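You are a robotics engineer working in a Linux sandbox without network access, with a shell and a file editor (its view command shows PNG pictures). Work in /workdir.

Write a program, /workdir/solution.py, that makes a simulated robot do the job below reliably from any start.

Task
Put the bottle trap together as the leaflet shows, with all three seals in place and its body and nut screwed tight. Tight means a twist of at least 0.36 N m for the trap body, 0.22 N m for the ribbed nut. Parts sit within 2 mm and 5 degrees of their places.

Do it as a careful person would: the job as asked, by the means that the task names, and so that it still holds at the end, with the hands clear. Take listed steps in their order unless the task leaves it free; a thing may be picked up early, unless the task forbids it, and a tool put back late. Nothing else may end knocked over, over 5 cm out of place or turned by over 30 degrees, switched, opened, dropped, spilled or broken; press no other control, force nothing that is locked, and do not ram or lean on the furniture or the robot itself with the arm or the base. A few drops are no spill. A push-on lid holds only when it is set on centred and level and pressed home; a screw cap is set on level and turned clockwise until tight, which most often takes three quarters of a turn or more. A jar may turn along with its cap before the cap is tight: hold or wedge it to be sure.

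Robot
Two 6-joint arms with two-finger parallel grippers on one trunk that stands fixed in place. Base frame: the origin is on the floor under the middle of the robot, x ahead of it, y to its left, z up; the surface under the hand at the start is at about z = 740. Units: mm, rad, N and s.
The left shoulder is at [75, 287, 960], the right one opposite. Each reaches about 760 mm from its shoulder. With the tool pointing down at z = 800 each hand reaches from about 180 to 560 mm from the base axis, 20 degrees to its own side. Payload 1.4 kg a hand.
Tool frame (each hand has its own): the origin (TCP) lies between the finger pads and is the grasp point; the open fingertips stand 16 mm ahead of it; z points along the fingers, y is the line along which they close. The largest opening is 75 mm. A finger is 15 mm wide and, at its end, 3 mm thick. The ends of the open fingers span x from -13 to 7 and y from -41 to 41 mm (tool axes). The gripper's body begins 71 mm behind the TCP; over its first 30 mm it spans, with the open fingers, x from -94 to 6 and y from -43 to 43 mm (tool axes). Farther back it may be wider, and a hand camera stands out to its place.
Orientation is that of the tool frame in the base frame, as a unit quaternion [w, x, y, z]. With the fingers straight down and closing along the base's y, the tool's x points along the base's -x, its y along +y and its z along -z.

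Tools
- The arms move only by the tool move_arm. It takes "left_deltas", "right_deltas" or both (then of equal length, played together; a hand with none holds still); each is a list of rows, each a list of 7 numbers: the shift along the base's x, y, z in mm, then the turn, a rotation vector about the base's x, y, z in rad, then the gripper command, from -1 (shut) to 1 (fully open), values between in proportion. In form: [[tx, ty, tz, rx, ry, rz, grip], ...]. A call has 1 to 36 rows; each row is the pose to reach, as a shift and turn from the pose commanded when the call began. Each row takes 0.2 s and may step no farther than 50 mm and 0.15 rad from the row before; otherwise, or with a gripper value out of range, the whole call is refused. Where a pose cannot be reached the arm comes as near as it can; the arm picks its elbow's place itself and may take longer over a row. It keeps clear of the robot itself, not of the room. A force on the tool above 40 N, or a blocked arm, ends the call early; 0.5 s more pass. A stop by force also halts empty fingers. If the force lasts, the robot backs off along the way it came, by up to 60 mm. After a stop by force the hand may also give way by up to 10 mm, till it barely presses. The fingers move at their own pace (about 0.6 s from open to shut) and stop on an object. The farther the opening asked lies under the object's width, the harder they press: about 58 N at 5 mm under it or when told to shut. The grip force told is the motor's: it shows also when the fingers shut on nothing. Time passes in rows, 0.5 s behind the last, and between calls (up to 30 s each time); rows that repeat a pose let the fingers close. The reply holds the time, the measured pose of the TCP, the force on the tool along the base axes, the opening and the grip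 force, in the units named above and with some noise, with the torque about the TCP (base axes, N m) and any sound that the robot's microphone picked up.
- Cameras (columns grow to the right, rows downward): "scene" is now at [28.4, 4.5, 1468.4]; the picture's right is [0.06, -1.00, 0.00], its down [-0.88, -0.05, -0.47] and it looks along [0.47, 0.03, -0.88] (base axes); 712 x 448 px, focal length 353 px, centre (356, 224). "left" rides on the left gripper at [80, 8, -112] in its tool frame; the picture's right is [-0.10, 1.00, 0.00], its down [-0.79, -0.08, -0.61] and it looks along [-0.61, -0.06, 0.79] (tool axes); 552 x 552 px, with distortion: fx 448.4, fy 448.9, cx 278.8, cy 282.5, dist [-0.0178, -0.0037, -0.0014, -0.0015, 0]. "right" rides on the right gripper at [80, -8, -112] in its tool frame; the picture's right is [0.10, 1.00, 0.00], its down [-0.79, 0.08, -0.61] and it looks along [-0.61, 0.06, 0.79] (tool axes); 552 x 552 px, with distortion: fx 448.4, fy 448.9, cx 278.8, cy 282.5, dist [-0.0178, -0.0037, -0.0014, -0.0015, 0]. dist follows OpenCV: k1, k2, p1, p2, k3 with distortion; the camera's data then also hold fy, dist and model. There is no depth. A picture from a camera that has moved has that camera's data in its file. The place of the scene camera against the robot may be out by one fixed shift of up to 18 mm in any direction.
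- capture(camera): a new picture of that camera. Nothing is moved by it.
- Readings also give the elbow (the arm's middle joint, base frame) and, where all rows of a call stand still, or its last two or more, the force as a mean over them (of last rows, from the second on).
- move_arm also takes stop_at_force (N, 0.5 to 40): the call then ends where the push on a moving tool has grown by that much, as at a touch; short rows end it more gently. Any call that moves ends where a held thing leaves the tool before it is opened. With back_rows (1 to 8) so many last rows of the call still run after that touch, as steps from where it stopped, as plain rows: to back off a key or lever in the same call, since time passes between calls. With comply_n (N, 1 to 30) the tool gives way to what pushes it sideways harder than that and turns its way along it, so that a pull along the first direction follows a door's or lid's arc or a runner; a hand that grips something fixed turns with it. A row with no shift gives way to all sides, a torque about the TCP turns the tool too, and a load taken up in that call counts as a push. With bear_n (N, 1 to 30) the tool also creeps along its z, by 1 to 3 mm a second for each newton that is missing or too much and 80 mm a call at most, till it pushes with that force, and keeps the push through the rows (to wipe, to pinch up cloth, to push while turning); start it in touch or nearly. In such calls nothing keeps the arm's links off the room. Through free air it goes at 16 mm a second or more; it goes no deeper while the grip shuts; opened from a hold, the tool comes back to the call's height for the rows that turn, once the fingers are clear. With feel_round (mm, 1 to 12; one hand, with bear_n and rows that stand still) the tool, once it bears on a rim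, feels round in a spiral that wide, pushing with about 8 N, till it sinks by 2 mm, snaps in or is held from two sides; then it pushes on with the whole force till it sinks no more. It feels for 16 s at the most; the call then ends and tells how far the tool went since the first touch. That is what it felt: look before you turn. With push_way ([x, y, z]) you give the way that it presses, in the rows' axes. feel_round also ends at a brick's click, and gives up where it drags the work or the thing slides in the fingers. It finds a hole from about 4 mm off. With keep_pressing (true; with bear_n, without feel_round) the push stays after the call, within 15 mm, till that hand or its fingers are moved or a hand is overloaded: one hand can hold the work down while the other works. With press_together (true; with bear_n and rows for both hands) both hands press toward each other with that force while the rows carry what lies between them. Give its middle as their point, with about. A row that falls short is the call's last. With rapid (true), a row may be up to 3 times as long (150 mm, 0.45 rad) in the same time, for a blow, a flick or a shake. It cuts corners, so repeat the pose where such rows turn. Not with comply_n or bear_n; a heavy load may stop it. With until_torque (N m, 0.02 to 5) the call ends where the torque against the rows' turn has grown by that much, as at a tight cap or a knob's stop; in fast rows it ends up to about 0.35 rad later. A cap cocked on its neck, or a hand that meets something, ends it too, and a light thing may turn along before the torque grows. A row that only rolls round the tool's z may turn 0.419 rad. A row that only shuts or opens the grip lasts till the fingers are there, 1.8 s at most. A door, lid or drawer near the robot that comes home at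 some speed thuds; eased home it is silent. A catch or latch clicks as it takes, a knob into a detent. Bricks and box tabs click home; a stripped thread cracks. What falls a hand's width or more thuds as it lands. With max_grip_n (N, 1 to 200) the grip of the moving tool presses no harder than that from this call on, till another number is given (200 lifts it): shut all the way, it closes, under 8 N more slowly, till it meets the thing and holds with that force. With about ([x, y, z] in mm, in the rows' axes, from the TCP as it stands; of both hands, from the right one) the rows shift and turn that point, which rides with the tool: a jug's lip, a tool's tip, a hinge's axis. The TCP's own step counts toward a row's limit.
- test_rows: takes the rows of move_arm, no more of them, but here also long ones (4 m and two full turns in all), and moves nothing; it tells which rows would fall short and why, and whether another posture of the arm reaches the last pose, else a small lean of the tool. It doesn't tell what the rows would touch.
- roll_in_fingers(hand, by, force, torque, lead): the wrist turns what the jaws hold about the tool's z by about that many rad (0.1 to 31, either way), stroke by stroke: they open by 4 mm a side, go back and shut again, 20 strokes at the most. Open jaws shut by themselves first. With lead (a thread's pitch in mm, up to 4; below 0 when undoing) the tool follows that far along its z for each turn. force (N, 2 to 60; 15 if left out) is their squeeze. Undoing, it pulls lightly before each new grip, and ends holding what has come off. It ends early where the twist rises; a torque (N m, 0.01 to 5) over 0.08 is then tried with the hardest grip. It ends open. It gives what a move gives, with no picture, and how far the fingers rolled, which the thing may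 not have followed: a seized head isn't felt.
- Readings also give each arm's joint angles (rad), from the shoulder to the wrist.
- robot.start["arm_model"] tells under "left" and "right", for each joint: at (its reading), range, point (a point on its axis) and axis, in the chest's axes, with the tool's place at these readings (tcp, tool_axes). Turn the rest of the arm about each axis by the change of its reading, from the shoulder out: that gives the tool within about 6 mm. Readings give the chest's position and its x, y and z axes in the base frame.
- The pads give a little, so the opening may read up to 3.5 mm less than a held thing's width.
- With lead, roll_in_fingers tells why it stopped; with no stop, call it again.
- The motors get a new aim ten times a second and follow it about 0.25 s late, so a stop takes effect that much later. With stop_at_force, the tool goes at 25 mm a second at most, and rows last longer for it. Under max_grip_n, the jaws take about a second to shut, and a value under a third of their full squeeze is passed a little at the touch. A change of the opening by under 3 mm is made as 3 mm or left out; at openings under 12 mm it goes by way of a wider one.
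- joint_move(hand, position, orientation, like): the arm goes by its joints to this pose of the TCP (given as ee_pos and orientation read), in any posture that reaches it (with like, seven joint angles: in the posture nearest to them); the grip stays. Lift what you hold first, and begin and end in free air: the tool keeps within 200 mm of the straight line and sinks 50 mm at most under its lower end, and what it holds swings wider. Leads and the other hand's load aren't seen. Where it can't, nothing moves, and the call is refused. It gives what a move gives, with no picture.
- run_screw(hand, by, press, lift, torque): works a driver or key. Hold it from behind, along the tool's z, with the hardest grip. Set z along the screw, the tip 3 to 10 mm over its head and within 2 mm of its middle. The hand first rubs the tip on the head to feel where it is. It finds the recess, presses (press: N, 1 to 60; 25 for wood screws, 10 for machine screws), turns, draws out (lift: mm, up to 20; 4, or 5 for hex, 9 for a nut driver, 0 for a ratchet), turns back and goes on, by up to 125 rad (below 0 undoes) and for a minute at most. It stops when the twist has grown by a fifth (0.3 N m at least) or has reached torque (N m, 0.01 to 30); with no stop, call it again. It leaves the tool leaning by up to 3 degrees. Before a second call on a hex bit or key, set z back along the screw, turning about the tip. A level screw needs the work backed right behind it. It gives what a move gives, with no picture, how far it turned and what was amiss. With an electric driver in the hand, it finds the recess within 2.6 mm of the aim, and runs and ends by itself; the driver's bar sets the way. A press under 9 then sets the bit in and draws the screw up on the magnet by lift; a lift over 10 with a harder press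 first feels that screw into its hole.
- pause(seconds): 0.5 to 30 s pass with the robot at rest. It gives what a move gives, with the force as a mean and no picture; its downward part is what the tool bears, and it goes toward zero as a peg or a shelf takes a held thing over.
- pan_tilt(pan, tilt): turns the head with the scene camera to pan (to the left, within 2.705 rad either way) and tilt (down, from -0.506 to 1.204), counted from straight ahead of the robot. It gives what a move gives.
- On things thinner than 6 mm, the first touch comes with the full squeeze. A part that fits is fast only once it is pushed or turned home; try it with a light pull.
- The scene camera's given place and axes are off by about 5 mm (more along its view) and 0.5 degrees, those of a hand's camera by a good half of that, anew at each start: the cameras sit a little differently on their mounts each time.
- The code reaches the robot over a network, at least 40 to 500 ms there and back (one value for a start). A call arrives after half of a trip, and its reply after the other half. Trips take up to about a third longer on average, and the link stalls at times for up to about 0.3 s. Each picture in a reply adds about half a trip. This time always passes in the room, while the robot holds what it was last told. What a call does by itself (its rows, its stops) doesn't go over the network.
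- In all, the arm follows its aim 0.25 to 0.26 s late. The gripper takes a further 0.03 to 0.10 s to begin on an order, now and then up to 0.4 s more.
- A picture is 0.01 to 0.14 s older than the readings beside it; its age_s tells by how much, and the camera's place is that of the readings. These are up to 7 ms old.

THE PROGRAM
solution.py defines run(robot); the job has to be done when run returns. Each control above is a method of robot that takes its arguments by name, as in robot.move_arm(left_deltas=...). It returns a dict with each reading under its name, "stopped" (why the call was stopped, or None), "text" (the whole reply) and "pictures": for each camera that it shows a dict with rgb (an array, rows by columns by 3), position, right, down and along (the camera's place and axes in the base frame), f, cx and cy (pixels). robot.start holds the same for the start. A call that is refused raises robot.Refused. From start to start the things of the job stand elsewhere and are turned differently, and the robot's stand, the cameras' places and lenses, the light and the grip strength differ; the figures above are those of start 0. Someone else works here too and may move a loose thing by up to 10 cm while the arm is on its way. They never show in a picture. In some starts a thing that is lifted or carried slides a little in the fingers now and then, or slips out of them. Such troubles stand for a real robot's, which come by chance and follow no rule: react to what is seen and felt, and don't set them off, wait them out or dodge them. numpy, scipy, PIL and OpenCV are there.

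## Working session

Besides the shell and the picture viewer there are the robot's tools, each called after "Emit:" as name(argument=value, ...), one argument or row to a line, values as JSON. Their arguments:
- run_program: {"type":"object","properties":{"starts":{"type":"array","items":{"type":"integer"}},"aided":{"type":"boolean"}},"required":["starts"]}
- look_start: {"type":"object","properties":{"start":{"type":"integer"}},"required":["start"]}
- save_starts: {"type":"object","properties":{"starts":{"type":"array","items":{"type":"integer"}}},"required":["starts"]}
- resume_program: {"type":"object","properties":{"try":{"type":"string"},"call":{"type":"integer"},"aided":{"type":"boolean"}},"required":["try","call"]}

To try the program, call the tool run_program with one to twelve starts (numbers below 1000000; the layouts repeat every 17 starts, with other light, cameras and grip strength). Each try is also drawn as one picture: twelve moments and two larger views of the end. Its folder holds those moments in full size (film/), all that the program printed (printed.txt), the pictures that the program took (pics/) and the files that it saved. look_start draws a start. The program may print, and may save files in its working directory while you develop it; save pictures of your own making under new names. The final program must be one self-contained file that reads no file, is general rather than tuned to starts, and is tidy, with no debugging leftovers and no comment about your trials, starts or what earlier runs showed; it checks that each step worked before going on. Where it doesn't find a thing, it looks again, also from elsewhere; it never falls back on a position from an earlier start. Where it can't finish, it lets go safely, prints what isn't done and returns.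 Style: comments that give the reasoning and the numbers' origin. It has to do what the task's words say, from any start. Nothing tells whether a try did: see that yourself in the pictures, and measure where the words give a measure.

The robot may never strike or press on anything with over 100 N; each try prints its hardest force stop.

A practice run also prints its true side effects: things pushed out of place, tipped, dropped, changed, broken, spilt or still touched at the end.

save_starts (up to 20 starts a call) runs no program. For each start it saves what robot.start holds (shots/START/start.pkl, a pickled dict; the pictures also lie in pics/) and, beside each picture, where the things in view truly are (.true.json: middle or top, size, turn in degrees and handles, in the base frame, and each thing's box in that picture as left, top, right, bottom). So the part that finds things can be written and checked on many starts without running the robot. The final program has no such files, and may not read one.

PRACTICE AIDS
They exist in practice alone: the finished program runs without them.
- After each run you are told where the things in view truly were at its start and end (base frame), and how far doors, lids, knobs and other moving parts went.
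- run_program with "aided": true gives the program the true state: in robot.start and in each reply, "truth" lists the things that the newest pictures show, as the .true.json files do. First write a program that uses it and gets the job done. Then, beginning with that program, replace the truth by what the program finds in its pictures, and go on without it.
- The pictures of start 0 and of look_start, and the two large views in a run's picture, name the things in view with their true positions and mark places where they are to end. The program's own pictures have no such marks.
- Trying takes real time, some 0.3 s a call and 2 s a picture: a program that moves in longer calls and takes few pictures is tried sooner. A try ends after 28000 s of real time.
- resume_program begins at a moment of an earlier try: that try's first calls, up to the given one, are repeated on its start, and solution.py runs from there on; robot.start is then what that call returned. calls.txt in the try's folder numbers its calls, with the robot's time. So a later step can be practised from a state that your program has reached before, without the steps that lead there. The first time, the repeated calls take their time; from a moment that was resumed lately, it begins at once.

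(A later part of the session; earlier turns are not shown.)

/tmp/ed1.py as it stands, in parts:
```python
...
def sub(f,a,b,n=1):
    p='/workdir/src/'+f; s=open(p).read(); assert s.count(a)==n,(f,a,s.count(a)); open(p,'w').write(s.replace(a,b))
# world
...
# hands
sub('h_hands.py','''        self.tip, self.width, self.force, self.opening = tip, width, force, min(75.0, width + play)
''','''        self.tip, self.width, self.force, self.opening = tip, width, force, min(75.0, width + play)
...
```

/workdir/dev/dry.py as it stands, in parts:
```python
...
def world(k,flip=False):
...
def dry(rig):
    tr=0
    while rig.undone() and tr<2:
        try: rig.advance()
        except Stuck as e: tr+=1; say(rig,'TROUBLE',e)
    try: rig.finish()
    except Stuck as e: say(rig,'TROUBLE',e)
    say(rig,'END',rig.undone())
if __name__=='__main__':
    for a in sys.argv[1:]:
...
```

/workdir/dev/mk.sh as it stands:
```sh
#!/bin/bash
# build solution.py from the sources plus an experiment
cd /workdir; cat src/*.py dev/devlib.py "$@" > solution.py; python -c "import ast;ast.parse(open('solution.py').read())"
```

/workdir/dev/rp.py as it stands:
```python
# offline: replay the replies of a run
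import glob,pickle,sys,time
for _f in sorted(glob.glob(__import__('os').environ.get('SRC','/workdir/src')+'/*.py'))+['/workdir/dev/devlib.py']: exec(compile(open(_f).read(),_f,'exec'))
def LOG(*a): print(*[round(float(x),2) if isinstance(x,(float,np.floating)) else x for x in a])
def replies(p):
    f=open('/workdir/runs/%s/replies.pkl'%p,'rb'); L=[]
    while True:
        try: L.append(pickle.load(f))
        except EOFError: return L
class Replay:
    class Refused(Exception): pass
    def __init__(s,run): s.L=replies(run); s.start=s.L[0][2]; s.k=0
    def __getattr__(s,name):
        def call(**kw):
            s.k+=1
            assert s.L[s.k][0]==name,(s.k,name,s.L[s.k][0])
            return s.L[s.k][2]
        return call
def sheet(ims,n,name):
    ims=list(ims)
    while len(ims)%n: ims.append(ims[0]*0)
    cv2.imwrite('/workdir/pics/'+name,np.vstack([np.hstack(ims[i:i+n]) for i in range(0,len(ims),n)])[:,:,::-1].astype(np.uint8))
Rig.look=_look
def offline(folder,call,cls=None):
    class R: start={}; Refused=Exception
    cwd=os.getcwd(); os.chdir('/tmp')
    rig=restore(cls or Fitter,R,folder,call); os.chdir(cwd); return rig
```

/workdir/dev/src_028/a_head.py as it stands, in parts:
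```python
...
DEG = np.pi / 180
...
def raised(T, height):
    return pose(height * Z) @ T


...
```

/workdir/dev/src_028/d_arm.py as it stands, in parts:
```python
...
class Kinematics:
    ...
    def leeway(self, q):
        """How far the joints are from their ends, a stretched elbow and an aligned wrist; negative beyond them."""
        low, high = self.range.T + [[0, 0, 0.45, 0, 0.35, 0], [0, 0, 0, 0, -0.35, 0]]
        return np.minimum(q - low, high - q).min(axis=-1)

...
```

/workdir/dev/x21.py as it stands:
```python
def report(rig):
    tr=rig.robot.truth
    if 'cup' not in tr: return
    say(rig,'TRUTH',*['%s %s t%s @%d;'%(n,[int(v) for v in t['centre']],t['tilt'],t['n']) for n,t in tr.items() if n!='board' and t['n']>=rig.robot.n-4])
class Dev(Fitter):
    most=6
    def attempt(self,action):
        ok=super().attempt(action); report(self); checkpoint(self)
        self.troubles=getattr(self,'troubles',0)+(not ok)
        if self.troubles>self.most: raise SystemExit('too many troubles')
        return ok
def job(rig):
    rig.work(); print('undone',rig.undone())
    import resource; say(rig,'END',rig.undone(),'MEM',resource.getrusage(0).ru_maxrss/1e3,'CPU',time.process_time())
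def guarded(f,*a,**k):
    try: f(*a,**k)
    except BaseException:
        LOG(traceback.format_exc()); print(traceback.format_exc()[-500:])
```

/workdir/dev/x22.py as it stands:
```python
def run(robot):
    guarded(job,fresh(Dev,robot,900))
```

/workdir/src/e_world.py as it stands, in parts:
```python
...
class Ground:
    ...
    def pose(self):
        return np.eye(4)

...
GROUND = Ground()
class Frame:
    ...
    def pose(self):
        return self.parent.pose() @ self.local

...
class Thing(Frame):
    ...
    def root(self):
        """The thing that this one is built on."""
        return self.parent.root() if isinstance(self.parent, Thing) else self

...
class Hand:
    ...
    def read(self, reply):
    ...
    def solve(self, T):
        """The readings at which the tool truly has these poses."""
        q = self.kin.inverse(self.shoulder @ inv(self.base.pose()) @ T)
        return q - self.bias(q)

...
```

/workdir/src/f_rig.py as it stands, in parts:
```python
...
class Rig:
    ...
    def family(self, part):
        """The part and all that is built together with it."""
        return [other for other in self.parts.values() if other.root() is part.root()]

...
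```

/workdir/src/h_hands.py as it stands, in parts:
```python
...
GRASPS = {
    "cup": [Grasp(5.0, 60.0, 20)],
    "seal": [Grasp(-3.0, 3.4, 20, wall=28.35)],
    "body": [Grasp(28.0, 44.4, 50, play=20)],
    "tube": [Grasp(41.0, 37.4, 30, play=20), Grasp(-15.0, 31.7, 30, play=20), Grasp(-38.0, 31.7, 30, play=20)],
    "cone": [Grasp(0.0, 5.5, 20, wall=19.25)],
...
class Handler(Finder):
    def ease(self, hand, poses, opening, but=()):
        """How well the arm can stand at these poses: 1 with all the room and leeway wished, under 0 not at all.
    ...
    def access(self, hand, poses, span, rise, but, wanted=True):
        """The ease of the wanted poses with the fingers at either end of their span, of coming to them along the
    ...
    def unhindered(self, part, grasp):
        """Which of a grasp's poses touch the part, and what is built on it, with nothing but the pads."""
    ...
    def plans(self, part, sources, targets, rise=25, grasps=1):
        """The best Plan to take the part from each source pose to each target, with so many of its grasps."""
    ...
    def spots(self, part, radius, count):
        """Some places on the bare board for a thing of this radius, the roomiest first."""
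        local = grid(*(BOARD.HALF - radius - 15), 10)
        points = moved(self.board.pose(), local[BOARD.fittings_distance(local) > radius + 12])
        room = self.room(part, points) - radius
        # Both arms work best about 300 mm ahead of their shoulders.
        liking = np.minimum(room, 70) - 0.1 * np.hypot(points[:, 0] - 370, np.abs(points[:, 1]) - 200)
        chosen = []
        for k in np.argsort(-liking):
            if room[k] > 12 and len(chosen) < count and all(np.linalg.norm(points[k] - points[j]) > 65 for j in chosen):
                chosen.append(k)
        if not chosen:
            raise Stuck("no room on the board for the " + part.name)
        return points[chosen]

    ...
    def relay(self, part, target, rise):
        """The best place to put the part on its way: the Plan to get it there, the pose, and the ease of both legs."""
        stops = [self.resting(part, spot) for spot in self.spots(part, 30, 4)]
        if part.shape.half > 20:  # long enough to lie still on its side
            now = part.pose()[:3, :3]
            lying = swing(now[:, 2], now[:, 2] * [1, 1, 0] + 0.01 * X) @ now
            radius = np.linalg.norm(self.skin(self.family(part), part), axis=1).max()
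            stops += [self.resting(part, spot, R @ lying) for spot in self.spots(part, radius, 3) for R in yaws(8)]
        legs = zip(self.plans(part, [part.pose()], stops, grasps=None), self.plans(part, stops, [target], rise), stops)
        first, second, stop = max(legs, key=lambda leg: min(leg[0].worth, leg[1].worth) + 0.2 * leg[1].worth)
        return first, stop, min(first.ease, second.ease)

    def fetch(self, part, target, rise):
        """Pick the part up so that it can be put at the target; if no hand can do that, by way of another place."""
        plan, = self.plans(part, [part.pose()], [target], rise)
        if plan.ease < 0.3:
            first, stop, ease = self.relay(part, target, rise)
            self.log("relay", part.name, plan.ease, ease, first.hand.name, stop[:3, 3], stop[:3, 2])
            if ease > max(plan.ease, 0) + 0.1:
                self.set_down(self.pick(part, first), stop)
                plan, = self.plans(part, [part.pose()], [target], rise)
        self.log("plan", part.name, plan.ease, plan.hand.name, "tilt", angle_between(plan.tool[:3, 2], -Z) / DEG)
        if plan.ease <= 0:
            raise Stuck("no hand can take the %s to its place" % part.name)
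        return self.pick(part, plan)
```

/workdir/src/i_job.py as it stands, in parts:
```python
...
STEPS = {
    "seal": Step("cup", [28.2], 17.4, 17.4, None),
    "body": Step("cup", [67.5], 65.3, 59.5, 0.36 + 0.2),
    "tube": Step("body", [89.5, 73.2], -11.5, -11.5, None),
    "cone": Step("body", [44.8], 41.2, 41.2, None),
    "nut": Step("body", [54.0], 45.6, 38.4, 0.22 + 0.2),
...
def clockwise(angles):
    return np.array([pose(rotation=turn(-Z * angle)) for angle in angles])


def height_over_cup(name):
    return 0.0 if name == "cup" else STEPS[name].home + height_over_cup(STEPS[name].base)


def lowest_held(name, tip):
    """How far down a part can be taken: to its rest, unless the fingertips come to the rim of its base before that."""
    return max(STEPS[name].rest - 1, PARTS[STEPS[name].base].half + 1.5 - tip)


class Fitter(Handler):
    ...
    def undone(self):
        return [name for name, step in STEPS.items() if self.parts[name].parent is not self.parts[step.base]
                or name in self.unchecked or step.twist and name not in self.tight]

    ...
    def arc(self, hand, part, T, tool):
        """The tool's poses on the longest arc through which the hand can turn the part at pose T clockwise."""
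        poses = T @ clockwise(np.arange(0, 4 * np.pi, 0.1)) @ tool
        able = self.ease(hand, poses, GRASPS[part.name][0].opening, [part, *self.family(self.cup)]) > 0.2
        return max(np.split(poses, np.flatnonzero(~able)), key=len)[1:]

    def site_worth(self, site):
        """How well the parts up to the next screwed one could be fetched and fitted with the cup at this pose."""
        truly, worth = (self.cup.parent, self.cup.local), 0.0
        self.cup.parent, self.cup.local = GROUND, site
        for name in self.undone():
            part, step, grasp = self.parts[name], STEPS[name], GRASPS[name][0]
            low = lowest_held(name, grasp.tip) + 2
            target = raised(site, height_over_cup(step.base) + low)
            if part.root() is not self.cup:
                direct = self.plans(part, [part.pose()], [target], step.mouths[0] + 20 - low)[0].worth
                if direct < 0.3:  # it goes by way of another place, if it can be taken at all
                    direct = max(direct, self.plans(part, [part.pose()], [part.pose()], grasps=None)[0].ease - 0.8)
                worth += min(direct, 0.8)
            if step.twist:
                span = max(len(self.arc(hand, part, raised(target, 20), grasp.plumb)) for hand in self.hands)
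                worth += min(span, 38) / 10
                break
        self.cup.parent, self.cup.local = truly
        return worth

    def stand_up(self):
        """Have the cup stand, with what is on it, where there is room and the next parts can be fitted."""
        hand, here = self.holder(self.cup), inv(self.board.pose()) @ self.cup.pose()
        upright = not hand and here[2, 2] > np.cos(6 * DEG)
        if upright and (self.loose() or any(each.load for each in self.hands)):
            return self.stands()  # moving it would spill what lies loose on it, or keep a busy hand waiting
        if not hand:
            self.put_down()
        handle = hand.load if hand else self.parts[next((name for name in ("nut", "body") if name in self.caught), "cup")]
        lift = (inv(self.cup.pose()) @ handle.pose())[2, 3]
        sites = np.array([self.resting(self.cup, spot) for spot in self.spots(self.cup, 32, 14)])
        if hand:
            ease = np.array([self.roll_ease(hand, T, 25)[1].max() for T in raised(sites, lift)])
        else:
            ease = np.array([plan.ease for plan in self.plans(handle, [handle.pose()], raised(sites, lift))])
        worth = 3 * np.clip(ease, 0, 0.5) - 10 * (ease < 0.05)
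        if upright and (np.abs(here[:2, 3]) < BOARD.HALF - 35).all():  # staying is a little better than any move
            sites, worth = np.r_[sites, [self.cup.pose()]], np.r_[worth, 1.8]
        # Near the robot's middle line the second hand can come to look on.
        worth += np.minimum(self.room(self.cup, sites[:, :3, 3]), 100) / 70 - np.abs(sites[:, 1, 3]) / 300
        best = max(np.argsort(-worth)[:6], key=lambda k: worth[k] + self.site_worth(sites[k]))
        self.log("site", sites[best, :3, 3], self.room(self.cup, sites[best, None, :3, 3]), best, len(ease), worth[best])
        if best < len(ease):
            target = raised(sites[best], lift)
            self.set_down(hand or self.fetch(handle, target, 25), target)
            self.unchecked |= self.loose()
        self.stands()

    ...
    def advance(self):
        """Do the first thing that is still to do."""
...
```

View /workdir/runs/028_start7/film.png

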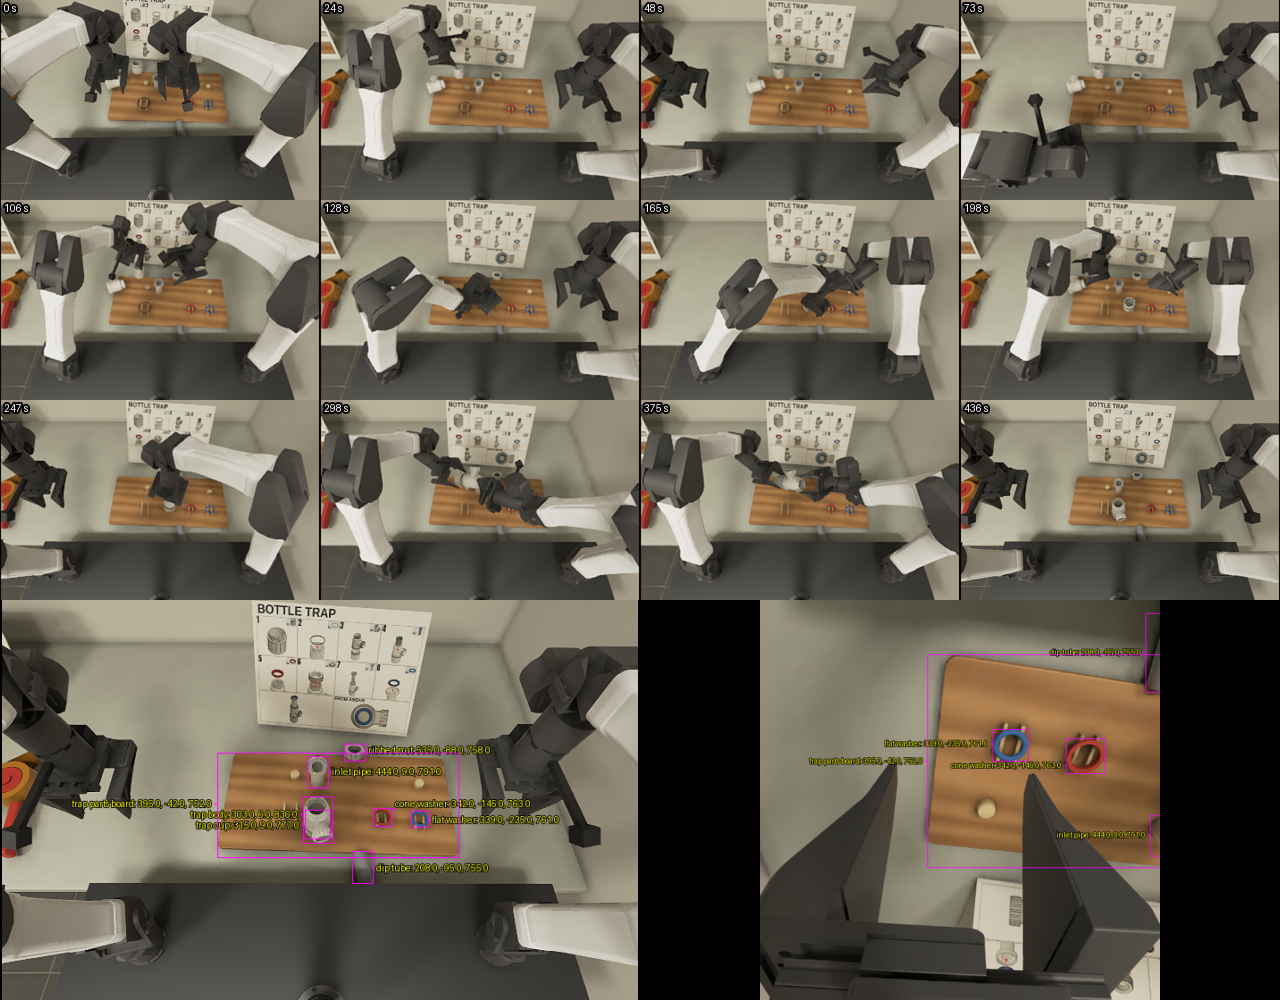

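```bash
cd /workdir; cat > dev/t58.py <<'E'
exec(open('/workdir/dev/dry.py').read().split("if __name__")[0])
np.set_printoptions(precision=2)
if sys.argv[1]=='7':
    rig=world(7)
    _sw=rig.site_worth
    def sw(site):
        w=_sw(site); print('   site',site[:3,3],'%.2f'%w); return w
    rig.site_worth=sw
    while rig.undone()[0]!='tube' or not rig.cup.standing: rig.advance()
    part=rig.parts['tube']
    for hand in rig.hands:
        for g in GRASPS['tube']:
            e=rig.access(hand,part.pose()@g.poses,g.span,25,[part],rig.unhindered(part,g))
            k=np.unravel_index(e.argmax(),e.shape); print(hand.name,g.tip,'%.2f'%e.max(),g.tilts[k[0]]/DEG,k[1],(part.pose()@g.poses[k])[:3,2]*10, (e>0).sum())
else:
    rig=world(6)
    _sw=rig.site_worth
    def sw(site):
        w=_sw(site); print('   site',site[:3,3],'%.2f'%w); return w
    rig.site_worth=sw
    for k in range(3): rig.advance()
    part=rig.parts['body']; g=GRASPS['body'][0]
    for n,p in rig.parts.items(): print(n,p.pose()[:3,3],p.pose()[:3,2])
    for hand in rig.hands:
        for h in (0,20):
            poses=raised(part.pose(),h)@clockwise(np.arange(0,2*np.pi,.2))@g.plumb
            print(hand.name,h,len(rig.arc(hand,part,raised(part.pose(),h),g.plumb)),rig.ease(hand,poses,g.opening,[part,*rig.family(rig.cup)]), hand.kin.leeway(hand.solve(poses)))
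E
python dev/t58.py 7 > /tmp/a7.txt & python dev/t58.py 6 | grep -v watch; wait; grep -v watch /tmp/a7.txt
```

```text
   site [472.68   2.12 777.  ] 1.80
   site [462.44 -32.39 776.98] 2.10
   site [ 518.71 -124.76  776.98] 2.00
   site [494.87  26.34 776.97] 1.70
   site [509.36 135.84 776.96] 2.50
   site [531.56 -55.23 776.97] 1.60
[0 0/4] site [462.44 -32.39 776.98] [100.21] 2 10 2.82
[0 0/4] plan cup 1.0 left tilt 15.0
[16 21/5] plan seal 1.0 left tilt 15.0
[34 45/6] plan body 1.0 left tilt 45.0
cup [462.46 -32.43 776.47] [0. 0. 1.]
seal [462.46 -32.43 793.87] [0. 0. 1.]
body [462.47 -32.43 841.77] [0. 0. 1.]
tube [ 522.73 -246.87  798.45] [-0. -0.  1.]
cone [ 398.15 -134.37  762.8 ] [ 0. -0.  1.]
nut [595.12   0.56 756.18] [ 0.33 -0.02  0.94]
pipe [326.97 -20.14 791.35] [0. 0. 1.]
washer [ 396.76 -224.62  759.  ] [ 0. -0.  1.]
left 0 2 [-3.53 -4.26 -3.38 -2.51 -1.65 -0.8   0.04  0.14 -5.94 -5.94 -5.94 -5.94 -5.94 -5.94 -5.94 -5.94 -5.94 -5.94 -5.94 -5.94 -5.94 -5.94 -5.94 -5.94 -5.94 -5.94  0.04  0.25 -0.59 -1.44 -2.3  -3.16] [-0.88 -1.06 -0.85 -0.63 -0.41 -0.2   0.01  0.03 -1.49 -1.49 -1.49 -1.49 -1.49 -1.49 -1.49 -1.49 -1.49 -1.49 -1.49 -1.49 -1.49 -1.49 -1.49 -1.49 -1.49 -1.49  0.01  0.06 -0.15 -0.36 -0.57 -0.79]
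left 20 0 [-3.53 -4.25 -3.38 -2.51 -1.65 -0.8   0.01 -5.94 -5.94 -5.94 -5.94 -5.94 -5.94 -5.94 -5.94 -5.94 -5.94 -5.94 -5.94 -5.94 -5.94 -5.94 -5.94 -5.94 -5.94 -5.94 -5.94 -0.03 -0.59 -1.44 -2.3  -3.17] [-0.88 -1.06 -0.85 -0.63 -0.41 -0.2   0.   -1.49 -1.49 -1.49 -1.49 -1.49 -1.49 -1.49 -1.49 -1.49 -1.49 -1.49 -1.49 -1.49 -1.49 -1.49 -1.49 -1.49 -1.49 -1.49 -1.49 -0.01 -0.15 -0.36 -0.57 -0.79]
right 0 9 [ 0.46  0.78  0.6   0.38  0.09 -5.93 -5.93 -5.93 -5.93 -5.93 -5.93 -5.93 -5.93 -5.93 -5.93 -5.93 -0.    0.32  0.55  0.74  0.7  -0.13 -0.98 -1.83 -2.7  -3.58 -4.2  -3.32 -2.45 -1.58 -0.73  0.12] [ 0.12  0.2   0.15  0.09  0.02 -1.48 -1.48 -1.48 -1.48 -1.48 -1.48 -1.48 -1.48 -1.48 -1.48 -1.48 -0.    0.08  0.14  0.19  0.18 -0.03 -0.24 -0.46 -0.68 -0.89 -1.05 -0.83 -0.61 -0.39 -0.18  0.03]
right 20 6 [ 0.46  0.45  0.24 -0.04 -5.93 -5.93 -5.93 -5.93 -5.93 -5.93 -5.93 -5.93 -5.93 -5.93 -5.93 -5.93 -5.93 -0.13  0.18  0.4   0.58 -0.13 -0.97 -1.83 -2.7  -3.58 -4.2  -3.32 -2.45 -1.58 -0.73  0.11] [ 0.11  0.11  0.06 -0.01 -1.48 -1.48 -1.48 -1.48 -1.48 -1.48 -1.48 -1.48 -1.48 -1.48 -1.48 -1.48 -1.48 -0.03  0.05  0.1   0.14 -0.03 -0.24 -0.46 -0.68 -0.89 -1.05 -0.83 -0.61 -0.4  -0.18  0.03]
   site [351.63 -34.55 777.  ] 5.40
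   site [ 457.51 -187.49  776.99] 5.40
   site [ 429.69 -106.7   776.99] 5.40
   site [317.9  196.45 777.  ] 4.80
   site [461.31 -47.54 776.99] 2.60
   site [476.2  132.12 776.99] 2.60
[0 0/6] site [351.63 -34.55 777.  ] [85.36] 2 7 2.6
[0 0/6] plan cup 1.0 left tilt 45.0
[17 27/7] plan seal 1.0 right tilt 15.0
[36 56/8] plan body 1.0 left tilt 75.0
[70 133/10] station 2.65 [419.98  79.98 909.95] [-0.45 -0.78  0.42] 1.6
[94 184/10] home body [ 0.   0.  59.5]
   site [323.    16.26 777.  ] 4.64
   site [361.35 -44.81 777.  ] 4.40
   site [ 457.5  -187.48  776.99] 4.83
   site [ 429.69 -106.69  776.99] 4.62
   site [461.31 -47.53 776.99] 1.72
   site [316.54 146.48 777.  ] 4.83
[94 184/16] site [323.    16.26 777.  ] [102.07] 4 8 2.87
left 41.0 -0.05 [-135.] 20 [-6.44 -4.82 -5.94] 0
left -15.0 -0.00 [45.] 4 [ 6.39  4.41 -6.3 ] 0
left -38.0 0.02 [-120.] 18 [-4.97 -1.08 -8.61] 1
right 41.0 -0.01 [0.] 0 [ 9.87  1.59 -0.09] 0
right -15.0 -0.00 [150.] 5 [-8.77 -0.26 -4.79] 0
right -38.0 -0.00 [45.] 11 [ 8.06 -5.67 -1.67] 0
```

```bash
cd /workdir; cat > /tmp/ed3.py <<'E'
exec(open('/tmp/ed1.py').read().split('# world')[0])
def cut(f,a,b,new):
    p='/workdir/src/'+f; s=open(p).read(); i=s.index(a); j=s.index(b,i) if b else len(s); open(p,'w').write(s[:i]+new+s[j:])
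if __name__=='__main__':
    cut('i_job.py','    def site_worth(','    def stand_up(','''    def due(self):
        """The parts to be fitted before the assembly is moved again, which is when one has been screwed on."""
        names = self.undone()
        last = next((k for k, name in enumerate(names) if STEPS[name].twist), len(names))
        return [self.parts[name] for name in names[:last + 1]]

    def turn_worth(self, site):
        """How much of the wrist's 3.8 rad could be used to start the next thread with the cup at this pose."""
        part = self.due()[-1]
        if not STEPS[part.name].twist:
            return 0.0
        T = raised(site, height_over_cup(part.name) + 20)  # it is lifted after the turn
        return min(max(len(self.arc(hand, part, T, GRASPS[part.name][0].plumb)) for hand in self.hands) / 10, 3.8)

    def fetch_worth(self, site):
        """How well the parts that are due could be taken, and be fitted from there, with the cup at this pose."""
        truly, worth = (self.cup.parent, self.cup.local), 0.0
        self.cup.parent, self.cup.local = GROUND, site
        for part in self.due():
            step, here = STEPS[part.name], [part.pose()]
            low = lowest_held(part.name, GRASPS[part.name][0].tip) + 2
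            if part.root() is not self.cup:
                plan, = self.plans(part, here, [raised(site, height_over_cup(step.base) + low)], step.mouths[0] + 20 - low)
                take = plan.ease if plan.ease > 0.3 else self.plans(part, here, here, grasps=None)[0].ease
                worth += np.clip(plan.worth, 0, 0.8) + 6 * np.clip(take, 0, 0.3)
        self.cup.parent, self.cup.local = truly
        return worth

''')
    sub('i_job.py','''        best = max(np.argsort(-worth)[:6], key=lambda k: worth[k] + self.site_worth(sites[k]))
''','''        worth += [self.turn_worth(site) for site in sites]
        best = max(np.argsort(-worth)[:6], key=lambda k: worth[k] + self.fetch_worth(sites[k]))
''')
    sub('i_job.py','self.spots(self.cup, 32, 14)','self.spots(self.cup, 32, 24)')
    sub('h_hands.py','np.linalg.norm(points[k] - points[j]) > 65 for j in chosen):','np.linalg.norm(points[k] - points[j]) > 45 for j in chosen):')
    sub('h_hands.py','''            if ease > max(plan.ease, 0) + 0.1:
''','''            if ease > (plan.ease + 0.1 if plan.ease > 0 else 0):
''')
E
python /tmp/ed3.py; sed -i 's/self.spots(part, 30, 4)/self.spots(part, 30, 6)/; s/self.spots(part, radius, 3)/self.spots(part, radius, 4)/' src/h_hands.py
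(timeout 570 python dev/dry.py 7 0 3 5 11 12 13 14 15 > /tmp/d1.txt 2>&1 &  timeout 570 python dev/dry.py 1 2 9 6 8 10 4 16 > /tmp/d2.txt 2>&1; wait); cat /tmp/d1.txt /tmp/d2.txt | grep -v "watch\|home\|station\|plan [a-z]* \(1.0\|0.9\|0.8\|0.7\)" | cut -c1-200
```

```text
#### layout 7
[0 0/6] site [351.6 -34.5 777. ] [85.4] 3 14 6.4
[94 184/17] site [ 457.5 -187.5  777. ] [102.6] 6 18 6.1
[102 200/22] relay tube -2.31 0.24 left [367.3 175.1 768. ] [-0.6 -0.8 -0. ]
[224 435/29] site [323.   16.3 777. ] [102.1] 14 19 2.87
[274 522/32] END []
#### layout 0
[0 0/6] site [450.9  70.3 777. ] [105.8] 0 13 6.49
[93 180/14] site [350.4  71.  777. ] [101.3] 7 18 6.49
[205 387/23] site [393.   44.8 777. ] [154.9] 12 19 2.78
[213 404/26] relay pipe -5.92 0.78 left [413.3 257.6 765.2] [-0.8  0.6  0. ]
[270 495/28] END []
#### layout 3
[0 0/5] site [396.5  59.7 777. ] [96.3] 2 17 6.48
[93 191/15] site [396.6  79.7 777. ] [113.7] 9 19 6.46
[101 207/18] relay tube -1.0 1.0 left [367.2 259.8 768.3] [ 0.7  0.7 -0. ]
[143 264/19] plan cone 0.45 left tilt 30.0
[221 419/26] site [456.7 109.4 777. ] [200.] 11 20 2.56
[270 500/29] END []
#### layout 5
[0 0/6] site [400.  -19.6 777. ] [68.2] 8 12 6.21
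[93 191/15] site [348.5   7.8 777. ] [48.6] 16 17 5.97
[207 404/24] site [427.3  32.  776.9] [118.5] 13 20 2.69
[256 481/26] END []
#### layout 11
[0 0/5] site [430.5 106.6 777. ] [65.6] 6 15 5.88
[92 176/15] site [412.7 147.6 777. ] [104.2] 0 18 6.24
[204 389/24] site [451.  115.6 777. ] [175.8] 4 21 2.54
[253 467/26] END []
#### layout 12
[0 0/5] site [374.8   2.9 777. ] [89.9] 4 13 6.57
[92 174/15] site [374.8   2.9 777. ] [91.6] 11 19 6.6
[205 380/24] site [387.6  55.2 777. ] [200.] 5 18 2.74
[253 455/26] END []
#### layout 13
[0 0/5] site [397. 102. 777.] [81.1] 9 9 6.42
[19 34/6] plan body 0.57 left tilt 60.0
[76 166/14] site [370.   98.8 777.3] [91.3] 10 16 6.27
[188 379/23] site [420.   97.  777.2] [175.6] 6 20 2.61
[237 459/25] END []
#### layout 14
[0 0/6] site [352.2 216.2 777. ] [89.1] 0 12 5.85
[35 56/8] plan body 0.35 right tilt 90.0
[93 184/17] site [454.9 161.1 777. ] [196.2] 2 15 6.19
[148 266/19] plan nut 0.59 left tilt 45.0
[205 394/26] site [380.9  37.3 777. ] [200.] 7 18 2.8
[253 468/28] END []
#### layout 15
[0 0/6] site [ 421.1 -153.7  777. ] [105.3] 0 10 6.22
[92 174/16] site [308.9  34.8 777. ] [76.3] 8 13 6.27
[206 400/26] site [362.1  10.6 777. ] [116.4] 13 18 2.89
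[255 479/27] END []
#### layout 1
[0 0/7] site [386.9 -39.7 777. ] [105.4] 2 13 6.6
[93 192/15] site [352.9  -3.1 777. ] [105.5] 11 16 6.72
[206 406/24] site [260.2  17.4 777. ] [200.] 16 19 2.87
[254 481/26] END []
#### layout 2
[0 0/4] site [410.6 -26.5 777. ] [102.3] 0 10 6.64
[35 55/6] plan body 0.63 left tilt 60.0
[93 185/14] site [360.9 -20.8 777. ] [71.6] 7 14 6.25
[205 395/24] site [410.6 -26.5 777. ] [102.3] 18 20 2.84
[253 467/26] END []
#### layout 9
[0 0/5] site [353.5 -53.3 777. ] [68.2] 4 10 6.1
[93 187/14] site [353.5 -53.3 776.9] [68.2] 9 13 6.1
[206 401/24] site [349.3 -13.5 776.9] [196.3] 15 20 2.88
[254 479/26] END []
#### layout 6
[0 0/5] site [412.1 -40.3 777. ] [72.2] 8 15 6.2
[92 191/14] site [412.1 -40.3 777. ] [72.2] 13 19 6.2
[205 398/25] site [440.4 -81.5 777. ] [113.2] 7 21 2.66
[254 478/26] END []
#### layout 8
[0 0/6] site [412.3  92.  777. ] [100.2] 1 15 6.42
[92 180/13] site [262.3  71.9 777. ] [159.6] 8 17 6.49
[205 397/22] site [312.5 -58.1 777. ] [196.9] 16 19 2.73
[255 487/24] END []
#### layout 10
[0 0/5] site [409.4 -36.2 777. ] [62.7] 5 9 6.08
[93 198/15] site [409.4 -36.2 776.9] [62.7] 10 14 6.08
[206 407/25] site [408.  -16.3 776.9] [74.7] 14 18 2.51
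[256 494/28] END []
#### layout 4
[0 0/6] site [432.4 102.3 777. ] [65.3] 7 14 5.89
[35 53/8] plan body 0.48 left tilt 75.0
[92 178/17] site [465.2 140.2 777. ] [113.4] 2 17 6.26
[203 385/26] site [465.2 140.2 776.9] [113.4] 2 19 2.46
[251 464/28] END []
#### layout 16
[0 0/5] site [371.9  16.6 777. ] [99.] 1 13 6.66
[92 171/16] site [372.   26.6 777. ] [109.] 9 17 6.64
[148 262/19] relay nut 0.18 -5.92 left [404.8 236.2 759.1] [0. 0. 1.]
[148 262/19] plan nut 0.18 right tilt 60.0
[205 380/26] site [372.   26.6 777. ] [135.8] 13 19 2.84
[254 465/28] END []
```

```bash
cd /workdir; cp -r src dev/src_032; rm -rf runs/00* runs/01* 2>/dev/null; dev/mk.sh dev/x21.py dev/x22.py
```

```text
(no output)
```

Emit:
run_program(
  starts=[34,37,40,42,44,45,48,49],
  aided=true,
)

```text
start 34: the program ran to its end; ended at 621 s after 324 calls; force stops 0; side effects: trap pipe is still touched; picture: runs/032_start34/film.png
truly, at the start (base frame, mm): trap cup middle [447.0, -211.0, 777.0], turned -107.0 degrees; cup seal middle [374.0, 175.0, 761.0], turned -85.0 degrees; dip tube middle [522.0, 172.0, 798.0], turned 132.0 degrees; cone washer middle [394.0, -44.0, 763.0], turned -85.0 degrees; inlet pipe middle [275.0, -123.0, 760.0], turned -79.0 degrees; flat washer middle [403.0, -133.0, 761.0], turned -85.0 degrees; trap body middle [364.0, 268.0, 776.0], turned 84.0 degrees; ribbed nut middle [590.0, -42.0, 757.0], turned -166.0 degrees; trap parts board middle [434.0, 65.0, 752.0], turned -85.0 degrees
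truly, at the end (base frame, mm): trap cup middle [428.0, 21.0, 777.0], turned -14.0 degrees; cup seal middle [428.0, 22.0, 794.0], turned 31.0 degrees; dip tube middle [428.0, 21.0, 825.0], turned 110.0 degrees; inlet pipe middle [274.0, -123.0, 761.0], turned -78.0 degrees; flat washer middle [403.0, -133.0, 761.0], turned -85.0 degrees; trap body middle [428.0, 35.0, 836.0], turned 92.0 degrees; ribbed nut middle [428.0, 21.0, 875.0], turned 33.0 degrees; trap parts board middle [434.0, 65.0, 752.0], turned -85.0 degrees
Mishap: a straight move leaves the reach of the arm
Mishap: row 1 steps farther than a row can; nothing moved
Mishap: a straight move leaves the reach of the arm
Mishap: no way to take the pipe to its place
Mishap: no way to take the pipe to its place
Mishap: no way to take the pipe to its place
Mishap: no way to take the pipe to its place
ry: f(*a,**k)
         ~^^^^^^^^
  File "solution.py", line 2299, in job
    rig.work(); print('undone',rig.undone())
    ~~~~~~~~^^
  File "solution.py", line 2193, in work
    in_a_row = 0 if self.attempt(self.advance) else in_a_row + 1
                    ~~~~~~~~~~~~^^^^^^^^^^^^^^
  File "solution.py", line 2296, in attempt
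    if self.troubles>self.most: raise SystemExit('too many troubles')
                                ^^^^^^^^^^^^^^^^^^^^^^^^^^^^^^^^^^^^^
SystemExit: too many troubles

start 37: the program ran to its end; ended at 363 s after 211 calls; force stops 0; side effects: trap body is still touched; picture: runs/032_start37/film.png
truly, at the start (base frame, mm): trap cup middle [441.0, 15.0, 777.0], turned 102.0 degrees; cup seal middle [346.0, 175.0, 761.0], turned -90.0 degrees; dip tube middle [580.0, 266.0, 757.0], turned -88.0 degrees; cone washer middle [346.0, -45.0, 763.0], turned -90.0 degrees; inlet pipe middle [204.0, -35.0, 755.0], turned 90.0 degrees; flat washer middle [346.0, -135.0, 761.0], turned -90.0 degrees; trap body middle [544.0, 108.0, 773.0], turned -18.0 degrees; ribbed nut middle [529.0, 15.0, 759.0], turned 58.0 degrees; trap parts board middle [396.0, 60.0, 752.0], turned -90.0 degrees
truly, at the end (base frame, mm): trap cup middle [412.0, 139.0, 777.0], turned -57.0 degrees; cup seal middle [411.0, 138.0, 794.0], turned -16.0 degrees; dip tube middle [580.0, 266.0, 757.0], turned -88.0 degrees; cone washer middle [344.0, -48.0, 763.0], turned -87.0 degrees; inlet pipe middle [204.0, -35.0, 755.0], turned 90.0 degrees; flat washer middle [346.0, -135.0, 761.0], turned -90.0 degrees; trap body middle [398.0, 138.0, 843.0], turned -180.0 degrees; ribbed nut middle [529.0, 15.0, 759.0], turned 58.0 degrees; trap parts board middle [396.0, 60.0, 752.0], turned -90.0 degrees; trap leaflet middle [717.0, 108.0, 873.0], turned -94.0 degrees
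Mishap: the body could not be centred
Mishap: the body could not be centred
Mishap: row 1 steps farther than a row can; nothing moved
Mishap: row 1 steps farther than a row can; nothing moved
Mishap: row 1 steps farther than a row can; nothing moved
Mishap: row 1 steps farther than a row can; nothing moved
Mishap: row 1 steps farther than a row can; nothing moved
ry: f(*a,**k)
         ~^^^^^^^^
  File "solution.py", line 2299, in job
    rig.work(); print('undone',rig.undone())
    ~~~~~~~~^^
  File "solution.py", line 2193, in work
    in_a_row = 0 if self.attempt(self.advance) else in_a_row + 1
                    ~~~~~~~~~~~~^^^^^^^^^^^^^^
  File "solution.py", line 2296, in attempt
    if self.troubles>self.most: raise SystemExit('too many troubles')
                                ^^^^^^^^^^^^^^^^^^^^^^^^^^^^^^^^^^^^^
SystemExit: too many troubles

start 40: the program ran to its end; ended at 1181 s after 722 calls; force stops 0; side effects: trap flat is still touched; picture: runs/032_start40/film.png
truly, at the start (base frame, mm): trap cup middle [468.0, 1.0, 777.0], turned 92.0 degrees; cup seal middle [404.0, 85.0, 761.0], turned -93.0 degrees; dip tube middle [518.0, -247.0, 798.0], turned -139.0 degrees; cone washer middle [394.0, -135.0, 763.0], turned -93.0 degrees; inlet pipe middle [323.0, -19.0, 791.0], turned -172.0 degrees; flat washer middle [390.0, -224.0, 761.0], turned -93.0 degrees; trap body middle [538.0, 268.0, 770.0], turned 147.0 degrees; ribbed nut middle [592.0, 1.0, 758.0], turned -165.0 degrees; trap parts board middle [449.0, -32.0, 752.0], turned -93.0 degrees
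truly, at the end (base frame, mm): trap cup middle [476.0, 44.0, 777.0], turned -45.0 degrees; cup seal middle [475.0, 45.0, 794.0], turned 72.0 degrees; cone washer middle [476.0, 44.0, 877.0], turned 140.0 degrees; inlet pipe middle [476.0, 44.0, 906.0], turned -99.0 degrees; flat washer middle [475.0, 40.0, 958.0], turned -125.0 degrees; trap body middle [479.0, 57.0, 836.0], turned 76.0 degrees; ribbed nut middle [476.0, 45.0, 875.0], turned -32.0 degrees; trap parts board middle [449.0, -32.0, 752.0], turned -93.0 degrees; trap leaflet middle [748.0, 2.0, 873.0], turned -94.0 degrees
Mishap: the tube does not go in
Mishap: the washer could not be centred
Mishap: the washer could not be centred
Mishap: no way to take the washer to its place
Mishap: the washer could not be centred
Mishap: the washer could not be centred
Mishap: no way to take the washer to its place
olution.py", line 2302, in guarded
    try: f(*a,**k)
         ~^^^^^^^^
  File "solution.py", line 2299, in job
    rig.work(); print('undone',rig.undone())
    ~~~~~~~~^^
  File "solution.py", line 2196, in work
    self.attempt(self.start_afresh)
    ~~~~~~~~~~~~^^^^^^^^^^^^^^^^^^^
  File "solution.py", line 2296, in attempt
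    if self.troubles>self.most: raise SystemExit('too many troubles')
                                ^^^^^^^^^^^^^^^^^^^^^^^^^^^^^^^^^^^^^
SystemExit: too many troubles

start 42: the program ran to its end; ended at 851 s after 386 calls; force stops 0; side effects: none; picture: runs/032_start42/film.png
truly, at the start (base frame, mm): trap cup middle [406.0, 152.0, 777.0], turned -68.0 degrees; cup seal middle [284.0, 5.0, 761.0], turned -90.0 degrees; dip tube middle [212.0, -100.0, 798.0], turned 176.0 degrees; cone washer middle [284.0, -215.0, 763.0], turned -90.0 degrees; inlet pipe middle [206.0, -242.0, 791.0], turned -5.0 degrees; flat washer middle [284.0, -305.0, 761.0], turned -90.0 degrees; trap body middle [471.0, -53.0, 775.0], turned -118.0 degrees; ribbed nut middle [418.0, -184.0, 759.0], turned 122.0 degrees; trap parts board middle [334.0, -110.0, 752.0], turned -90.0 degrees; trap leaflet middle [649.0, -115.0, 873.0], turned -91.0 degrees
truly, at the end (base frame, mm): trap cup middle [316.0, 71.0, 777.0], turned 106.0 degrees; cup seal middle [315.0, 72.0, 794.0], turned 35.0 degrees; inlet pipe middle [316.0, 72.0, 906.0], turned -45.0 degrees; flat washer middle [315.0, 71.0, 944.0], turned -111.0 degrees; trap body middle [315.0, 84.0, 836.0], turned 92.0 degrees; ribbed nut middle [316.0, 71.0, 875.0], turned -32.0 degrees; trap parts board middle [334.0, -110.0, 752.0], turned -90.0 degrees; red tape gun middle [340.0, 644.0, 769.0], turned 10.0 degrees
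undone []

start 44: the program ran to its end; ended at 1086 s after 568 calls; force stops 0; side effects: trap pipe is still touched; picture: runs/032_start44/film.png
truly, at the start (base frame, mm): trap cup middle [413.0, -181.0, 774.0], turned 49.0 degrees; cup seal middle [321.0, 223.0, 761.0], turned -86.0 degrees; dip tube middle [307.0, 104.0, 798.0], turned 127.0 degrees; cone washer middle [337.0, 4.0, 763.0], turned -86.0 degrees; inlet pipe middle [483.0, 144.0, 791.0], turned 12.0 degrees; flat washer middle [344.0, -86.0, 761.0], turned -86.0 degrees; trap body middle [453.0, 325.0, 776.0], turned -171.0 degrees; ribbed nut middle [385.0, 89.0, 759.0], turned -100.0 degrees; trap parts board middle [379.0, 112.0, 752.0], turned -86.0 degrees
truly, at the end (base frame, mm): trap cup middle [460.0, -36.0, 777.0], turned 35.0 degrees; cup seal middle [460.0, -37.0, 794.0], turned 145.0 degrees; dip tube middle [460.0, -36.0, 825.0], turned -58.0 degrees; cone washer middle [459.0, -37.0, 877.0], turned 20.0 degrees; inlet pipe middle [455.0, -33.0, 939.0], turned -30.0 degrees; flat washer middle [344.0, -86.0, 761.0], turned -86.0 degrees; trap body middle [448.0, -30.0, 836.0], turned 152.0 degrees; ribbed nut middle [460.0, -36.0, 875.0], turned -164.0 degrees; trap parts board middle [379.0, 112.0, 752.0], turned -86.0 degrees; trap leaflet middle [735.0, 127.0, 873.0], turned -93.0 degrees
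Mishap: the board and its leaflet were not found
Mishap: the board and its leaflet were not found
Mishap: the board and its leaflet were not found
Mishap: the pipe could not be centred
Mishap: the pipe could not be centred
Mishap: the pipe could not be centred
Mishap: the pipe could not be centred
ry: f(*a,**k)
         ~^^^^^^^^
  File "solution.py", line 2299, in job
    rig.work(); print('undone',rig.undone())
    ~~~~~~~~^^
  File "solution.py", line 2193, in work
    in_a_row = 0 if self.attempt(self.advance) else in_a_row + 1
                    ~~~~~~~~~~~~^^^^^^^^^^^^^^
  File "solution.py", line 2296, in attempt
    if self.troubles>self.most: raise SystemExit('too many troubles')
                                ^^^^^^^^^^^^^^^^^^^^^^^^^^^^^^^^^^^^^
SystemExit: too many troubles

start 45: the program ran to its end; ended at 779 s after 397 calls; force stops 0; side effects: none; picture: runs/032_start45/film.png
truly, at the start (base frame, mm): trap cup middle [558.0, 137.0, 777.0], turned -15.0 degrees; cup seal middle [439.0, 232.0, 761.0], turned -93.0 degrees; dip tube middle [587.0, 60.0, 798.0], turned 87.0 degrees; cone washer middle [425.0, 12.0, 763.0], turned -93.0 degrees; inlet pipe middle [358.0, -146.0, 791.0], turned 59.0 degrees; flat washer middle [420.0, -78.0, 761.0], turned -93.0 degrees; trap body middle [332.0, 168.0, 772.0], turned 82.0 degrees; ribbed nut middle [350.0, 262.0, 758.0], turned 106.0 degrees; trap parts board middle [481.0, 114.0, 752.0], turned -93.0 degrees
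truly, at the end (base frame, mm): trap cup middle [449.0, 115.0, 777.0], turned -61.0 degrees; cone washer middle [450.0, 115.0, 877.0], turned -25.0 degrees; inlet pipe middle [450.0, 115.0, 906.0], turned 87.0 degrees; flat washer middle [449.0, 115.0, 944.0], turned -39.0 degrees; trap body middle [461.0, 109.0, 836.0], turned -25.0 degrees; ribbed nut middle [449.0, 115.0, 875.0], turned -81.0 degrees; trap parts board middle [481.0, 114.0, 752.0], turned -93.0 degrees
undone []

start 48: the program ran to its end; ended at 1096 s after 648 calls; force stops 0; side effects: none; picture: runs/032_start48/film.png
truly, at the start (base frame, mm): trap cup middle [301.0, -126.0, 774.0], turned 145.0 degrees; cup seal middle [386.0, 103.0, 761.0], turned -87.0 degrees; dip tube middle [363.0, -33.0, 798.0], turned -173.0 degrees; cone washer middle [398.0, -117.0, 763.0], turned -87.0 degrees; inlet pipe middle [473.0, -186.0, 791.0], turned 53.0 degrees; flat washer middle [403.0, -207.0, 761.0], turned -87.0 degrees; trap body middle [466.0, 90.0, 776.0], turned 87.0 degrees; ribbed nut middle [578.0, -43.0, 759.0], turned 107.0 degrees; trap parts board middle [442.0, -10.0, 752.0], turned -87.0 degrees
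truly, at the end (base frame, mm): trap cup middle [379.0, 37.0, 777.0], turned -31.0 degrees; cone washer middle [378.0, 37.0, 877.0], turned 117.0 degrees; inlet pipe middle [379.0, 36.0, 906.0], turned 97.0 degrees; flat washer middle [379.0, 36.0, 944.0], turned -80.0 degrees; trap body middle [390.0, 30.0, 836.0], turned -27.0 degrees; ribbed nut middle [379.0, 37.0, 875.0], turned 102.0 degrees; trap parts board middle [443.0, -10.0, 752.0], turned -87.0 degrees
Mishap: the pipe could not be centred
Mishap: the pipe could not be centred
Mishap: the pipe is not where it was
Mishap: the washer could not be centred
Mishap: the washer could not be centred
undone []

start 49: the program ran to its end; ended at 793 s after 381 calls; force stops 0; side effects: none; picture: runs/032_start49/film.png
truly, at the start (base frame, mm): trap cup middle [470.0, 127.0, 773.0], turned 26.0 degrees; cup seal middle [270.0, 102.0, 761.0], turned -83.0 degrees; dip tube middle [219.0, -170.0, 798.0], turned 56.0 degrees; cone washer middle [297.0, -116.0, 763.0], turned -83.0 degrees; inlet pipe middle [231.0, -11.0, 791.0], turned 176.0 degrees; flat washer middle [307.0, -206.0, 761.0], turned -83.0 degrees; trap body middle [358.0, 136.0, 776.0], turned 11.0 degrees; ribbed nut middle [394.0, -17.0, 759.0], turned 131.0 degrees; trap parts board middle [334.0, -6.0, 752.0], turned -83.0 degrees; trap leaflet middle [672.0, -4.0, 873.0], turned -104.0 degrees
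truly, at the end (base frame, mm): trap cup middle [359.0, 21.0, 777.0], turned -12.0 degrees; cup seal middle [358.0, 21.0, 794.0], turned -155.0 degrees; inlet pipe middle [358.0, 22.0, 906.0], turned 80.0 degrees; flat washer middle [358.0, 23.0, 944.0], turned -121.0 degrees; trap body middle [370.0, 14.0, 836.0], turned -33.0 degrees; ribbed nut middle [359.0, 21.0, 875.0], turned 17.0 degrees; trap parts board middle [334.0, -6.0, 752.0], turned -83.0 degrees
undone []
```

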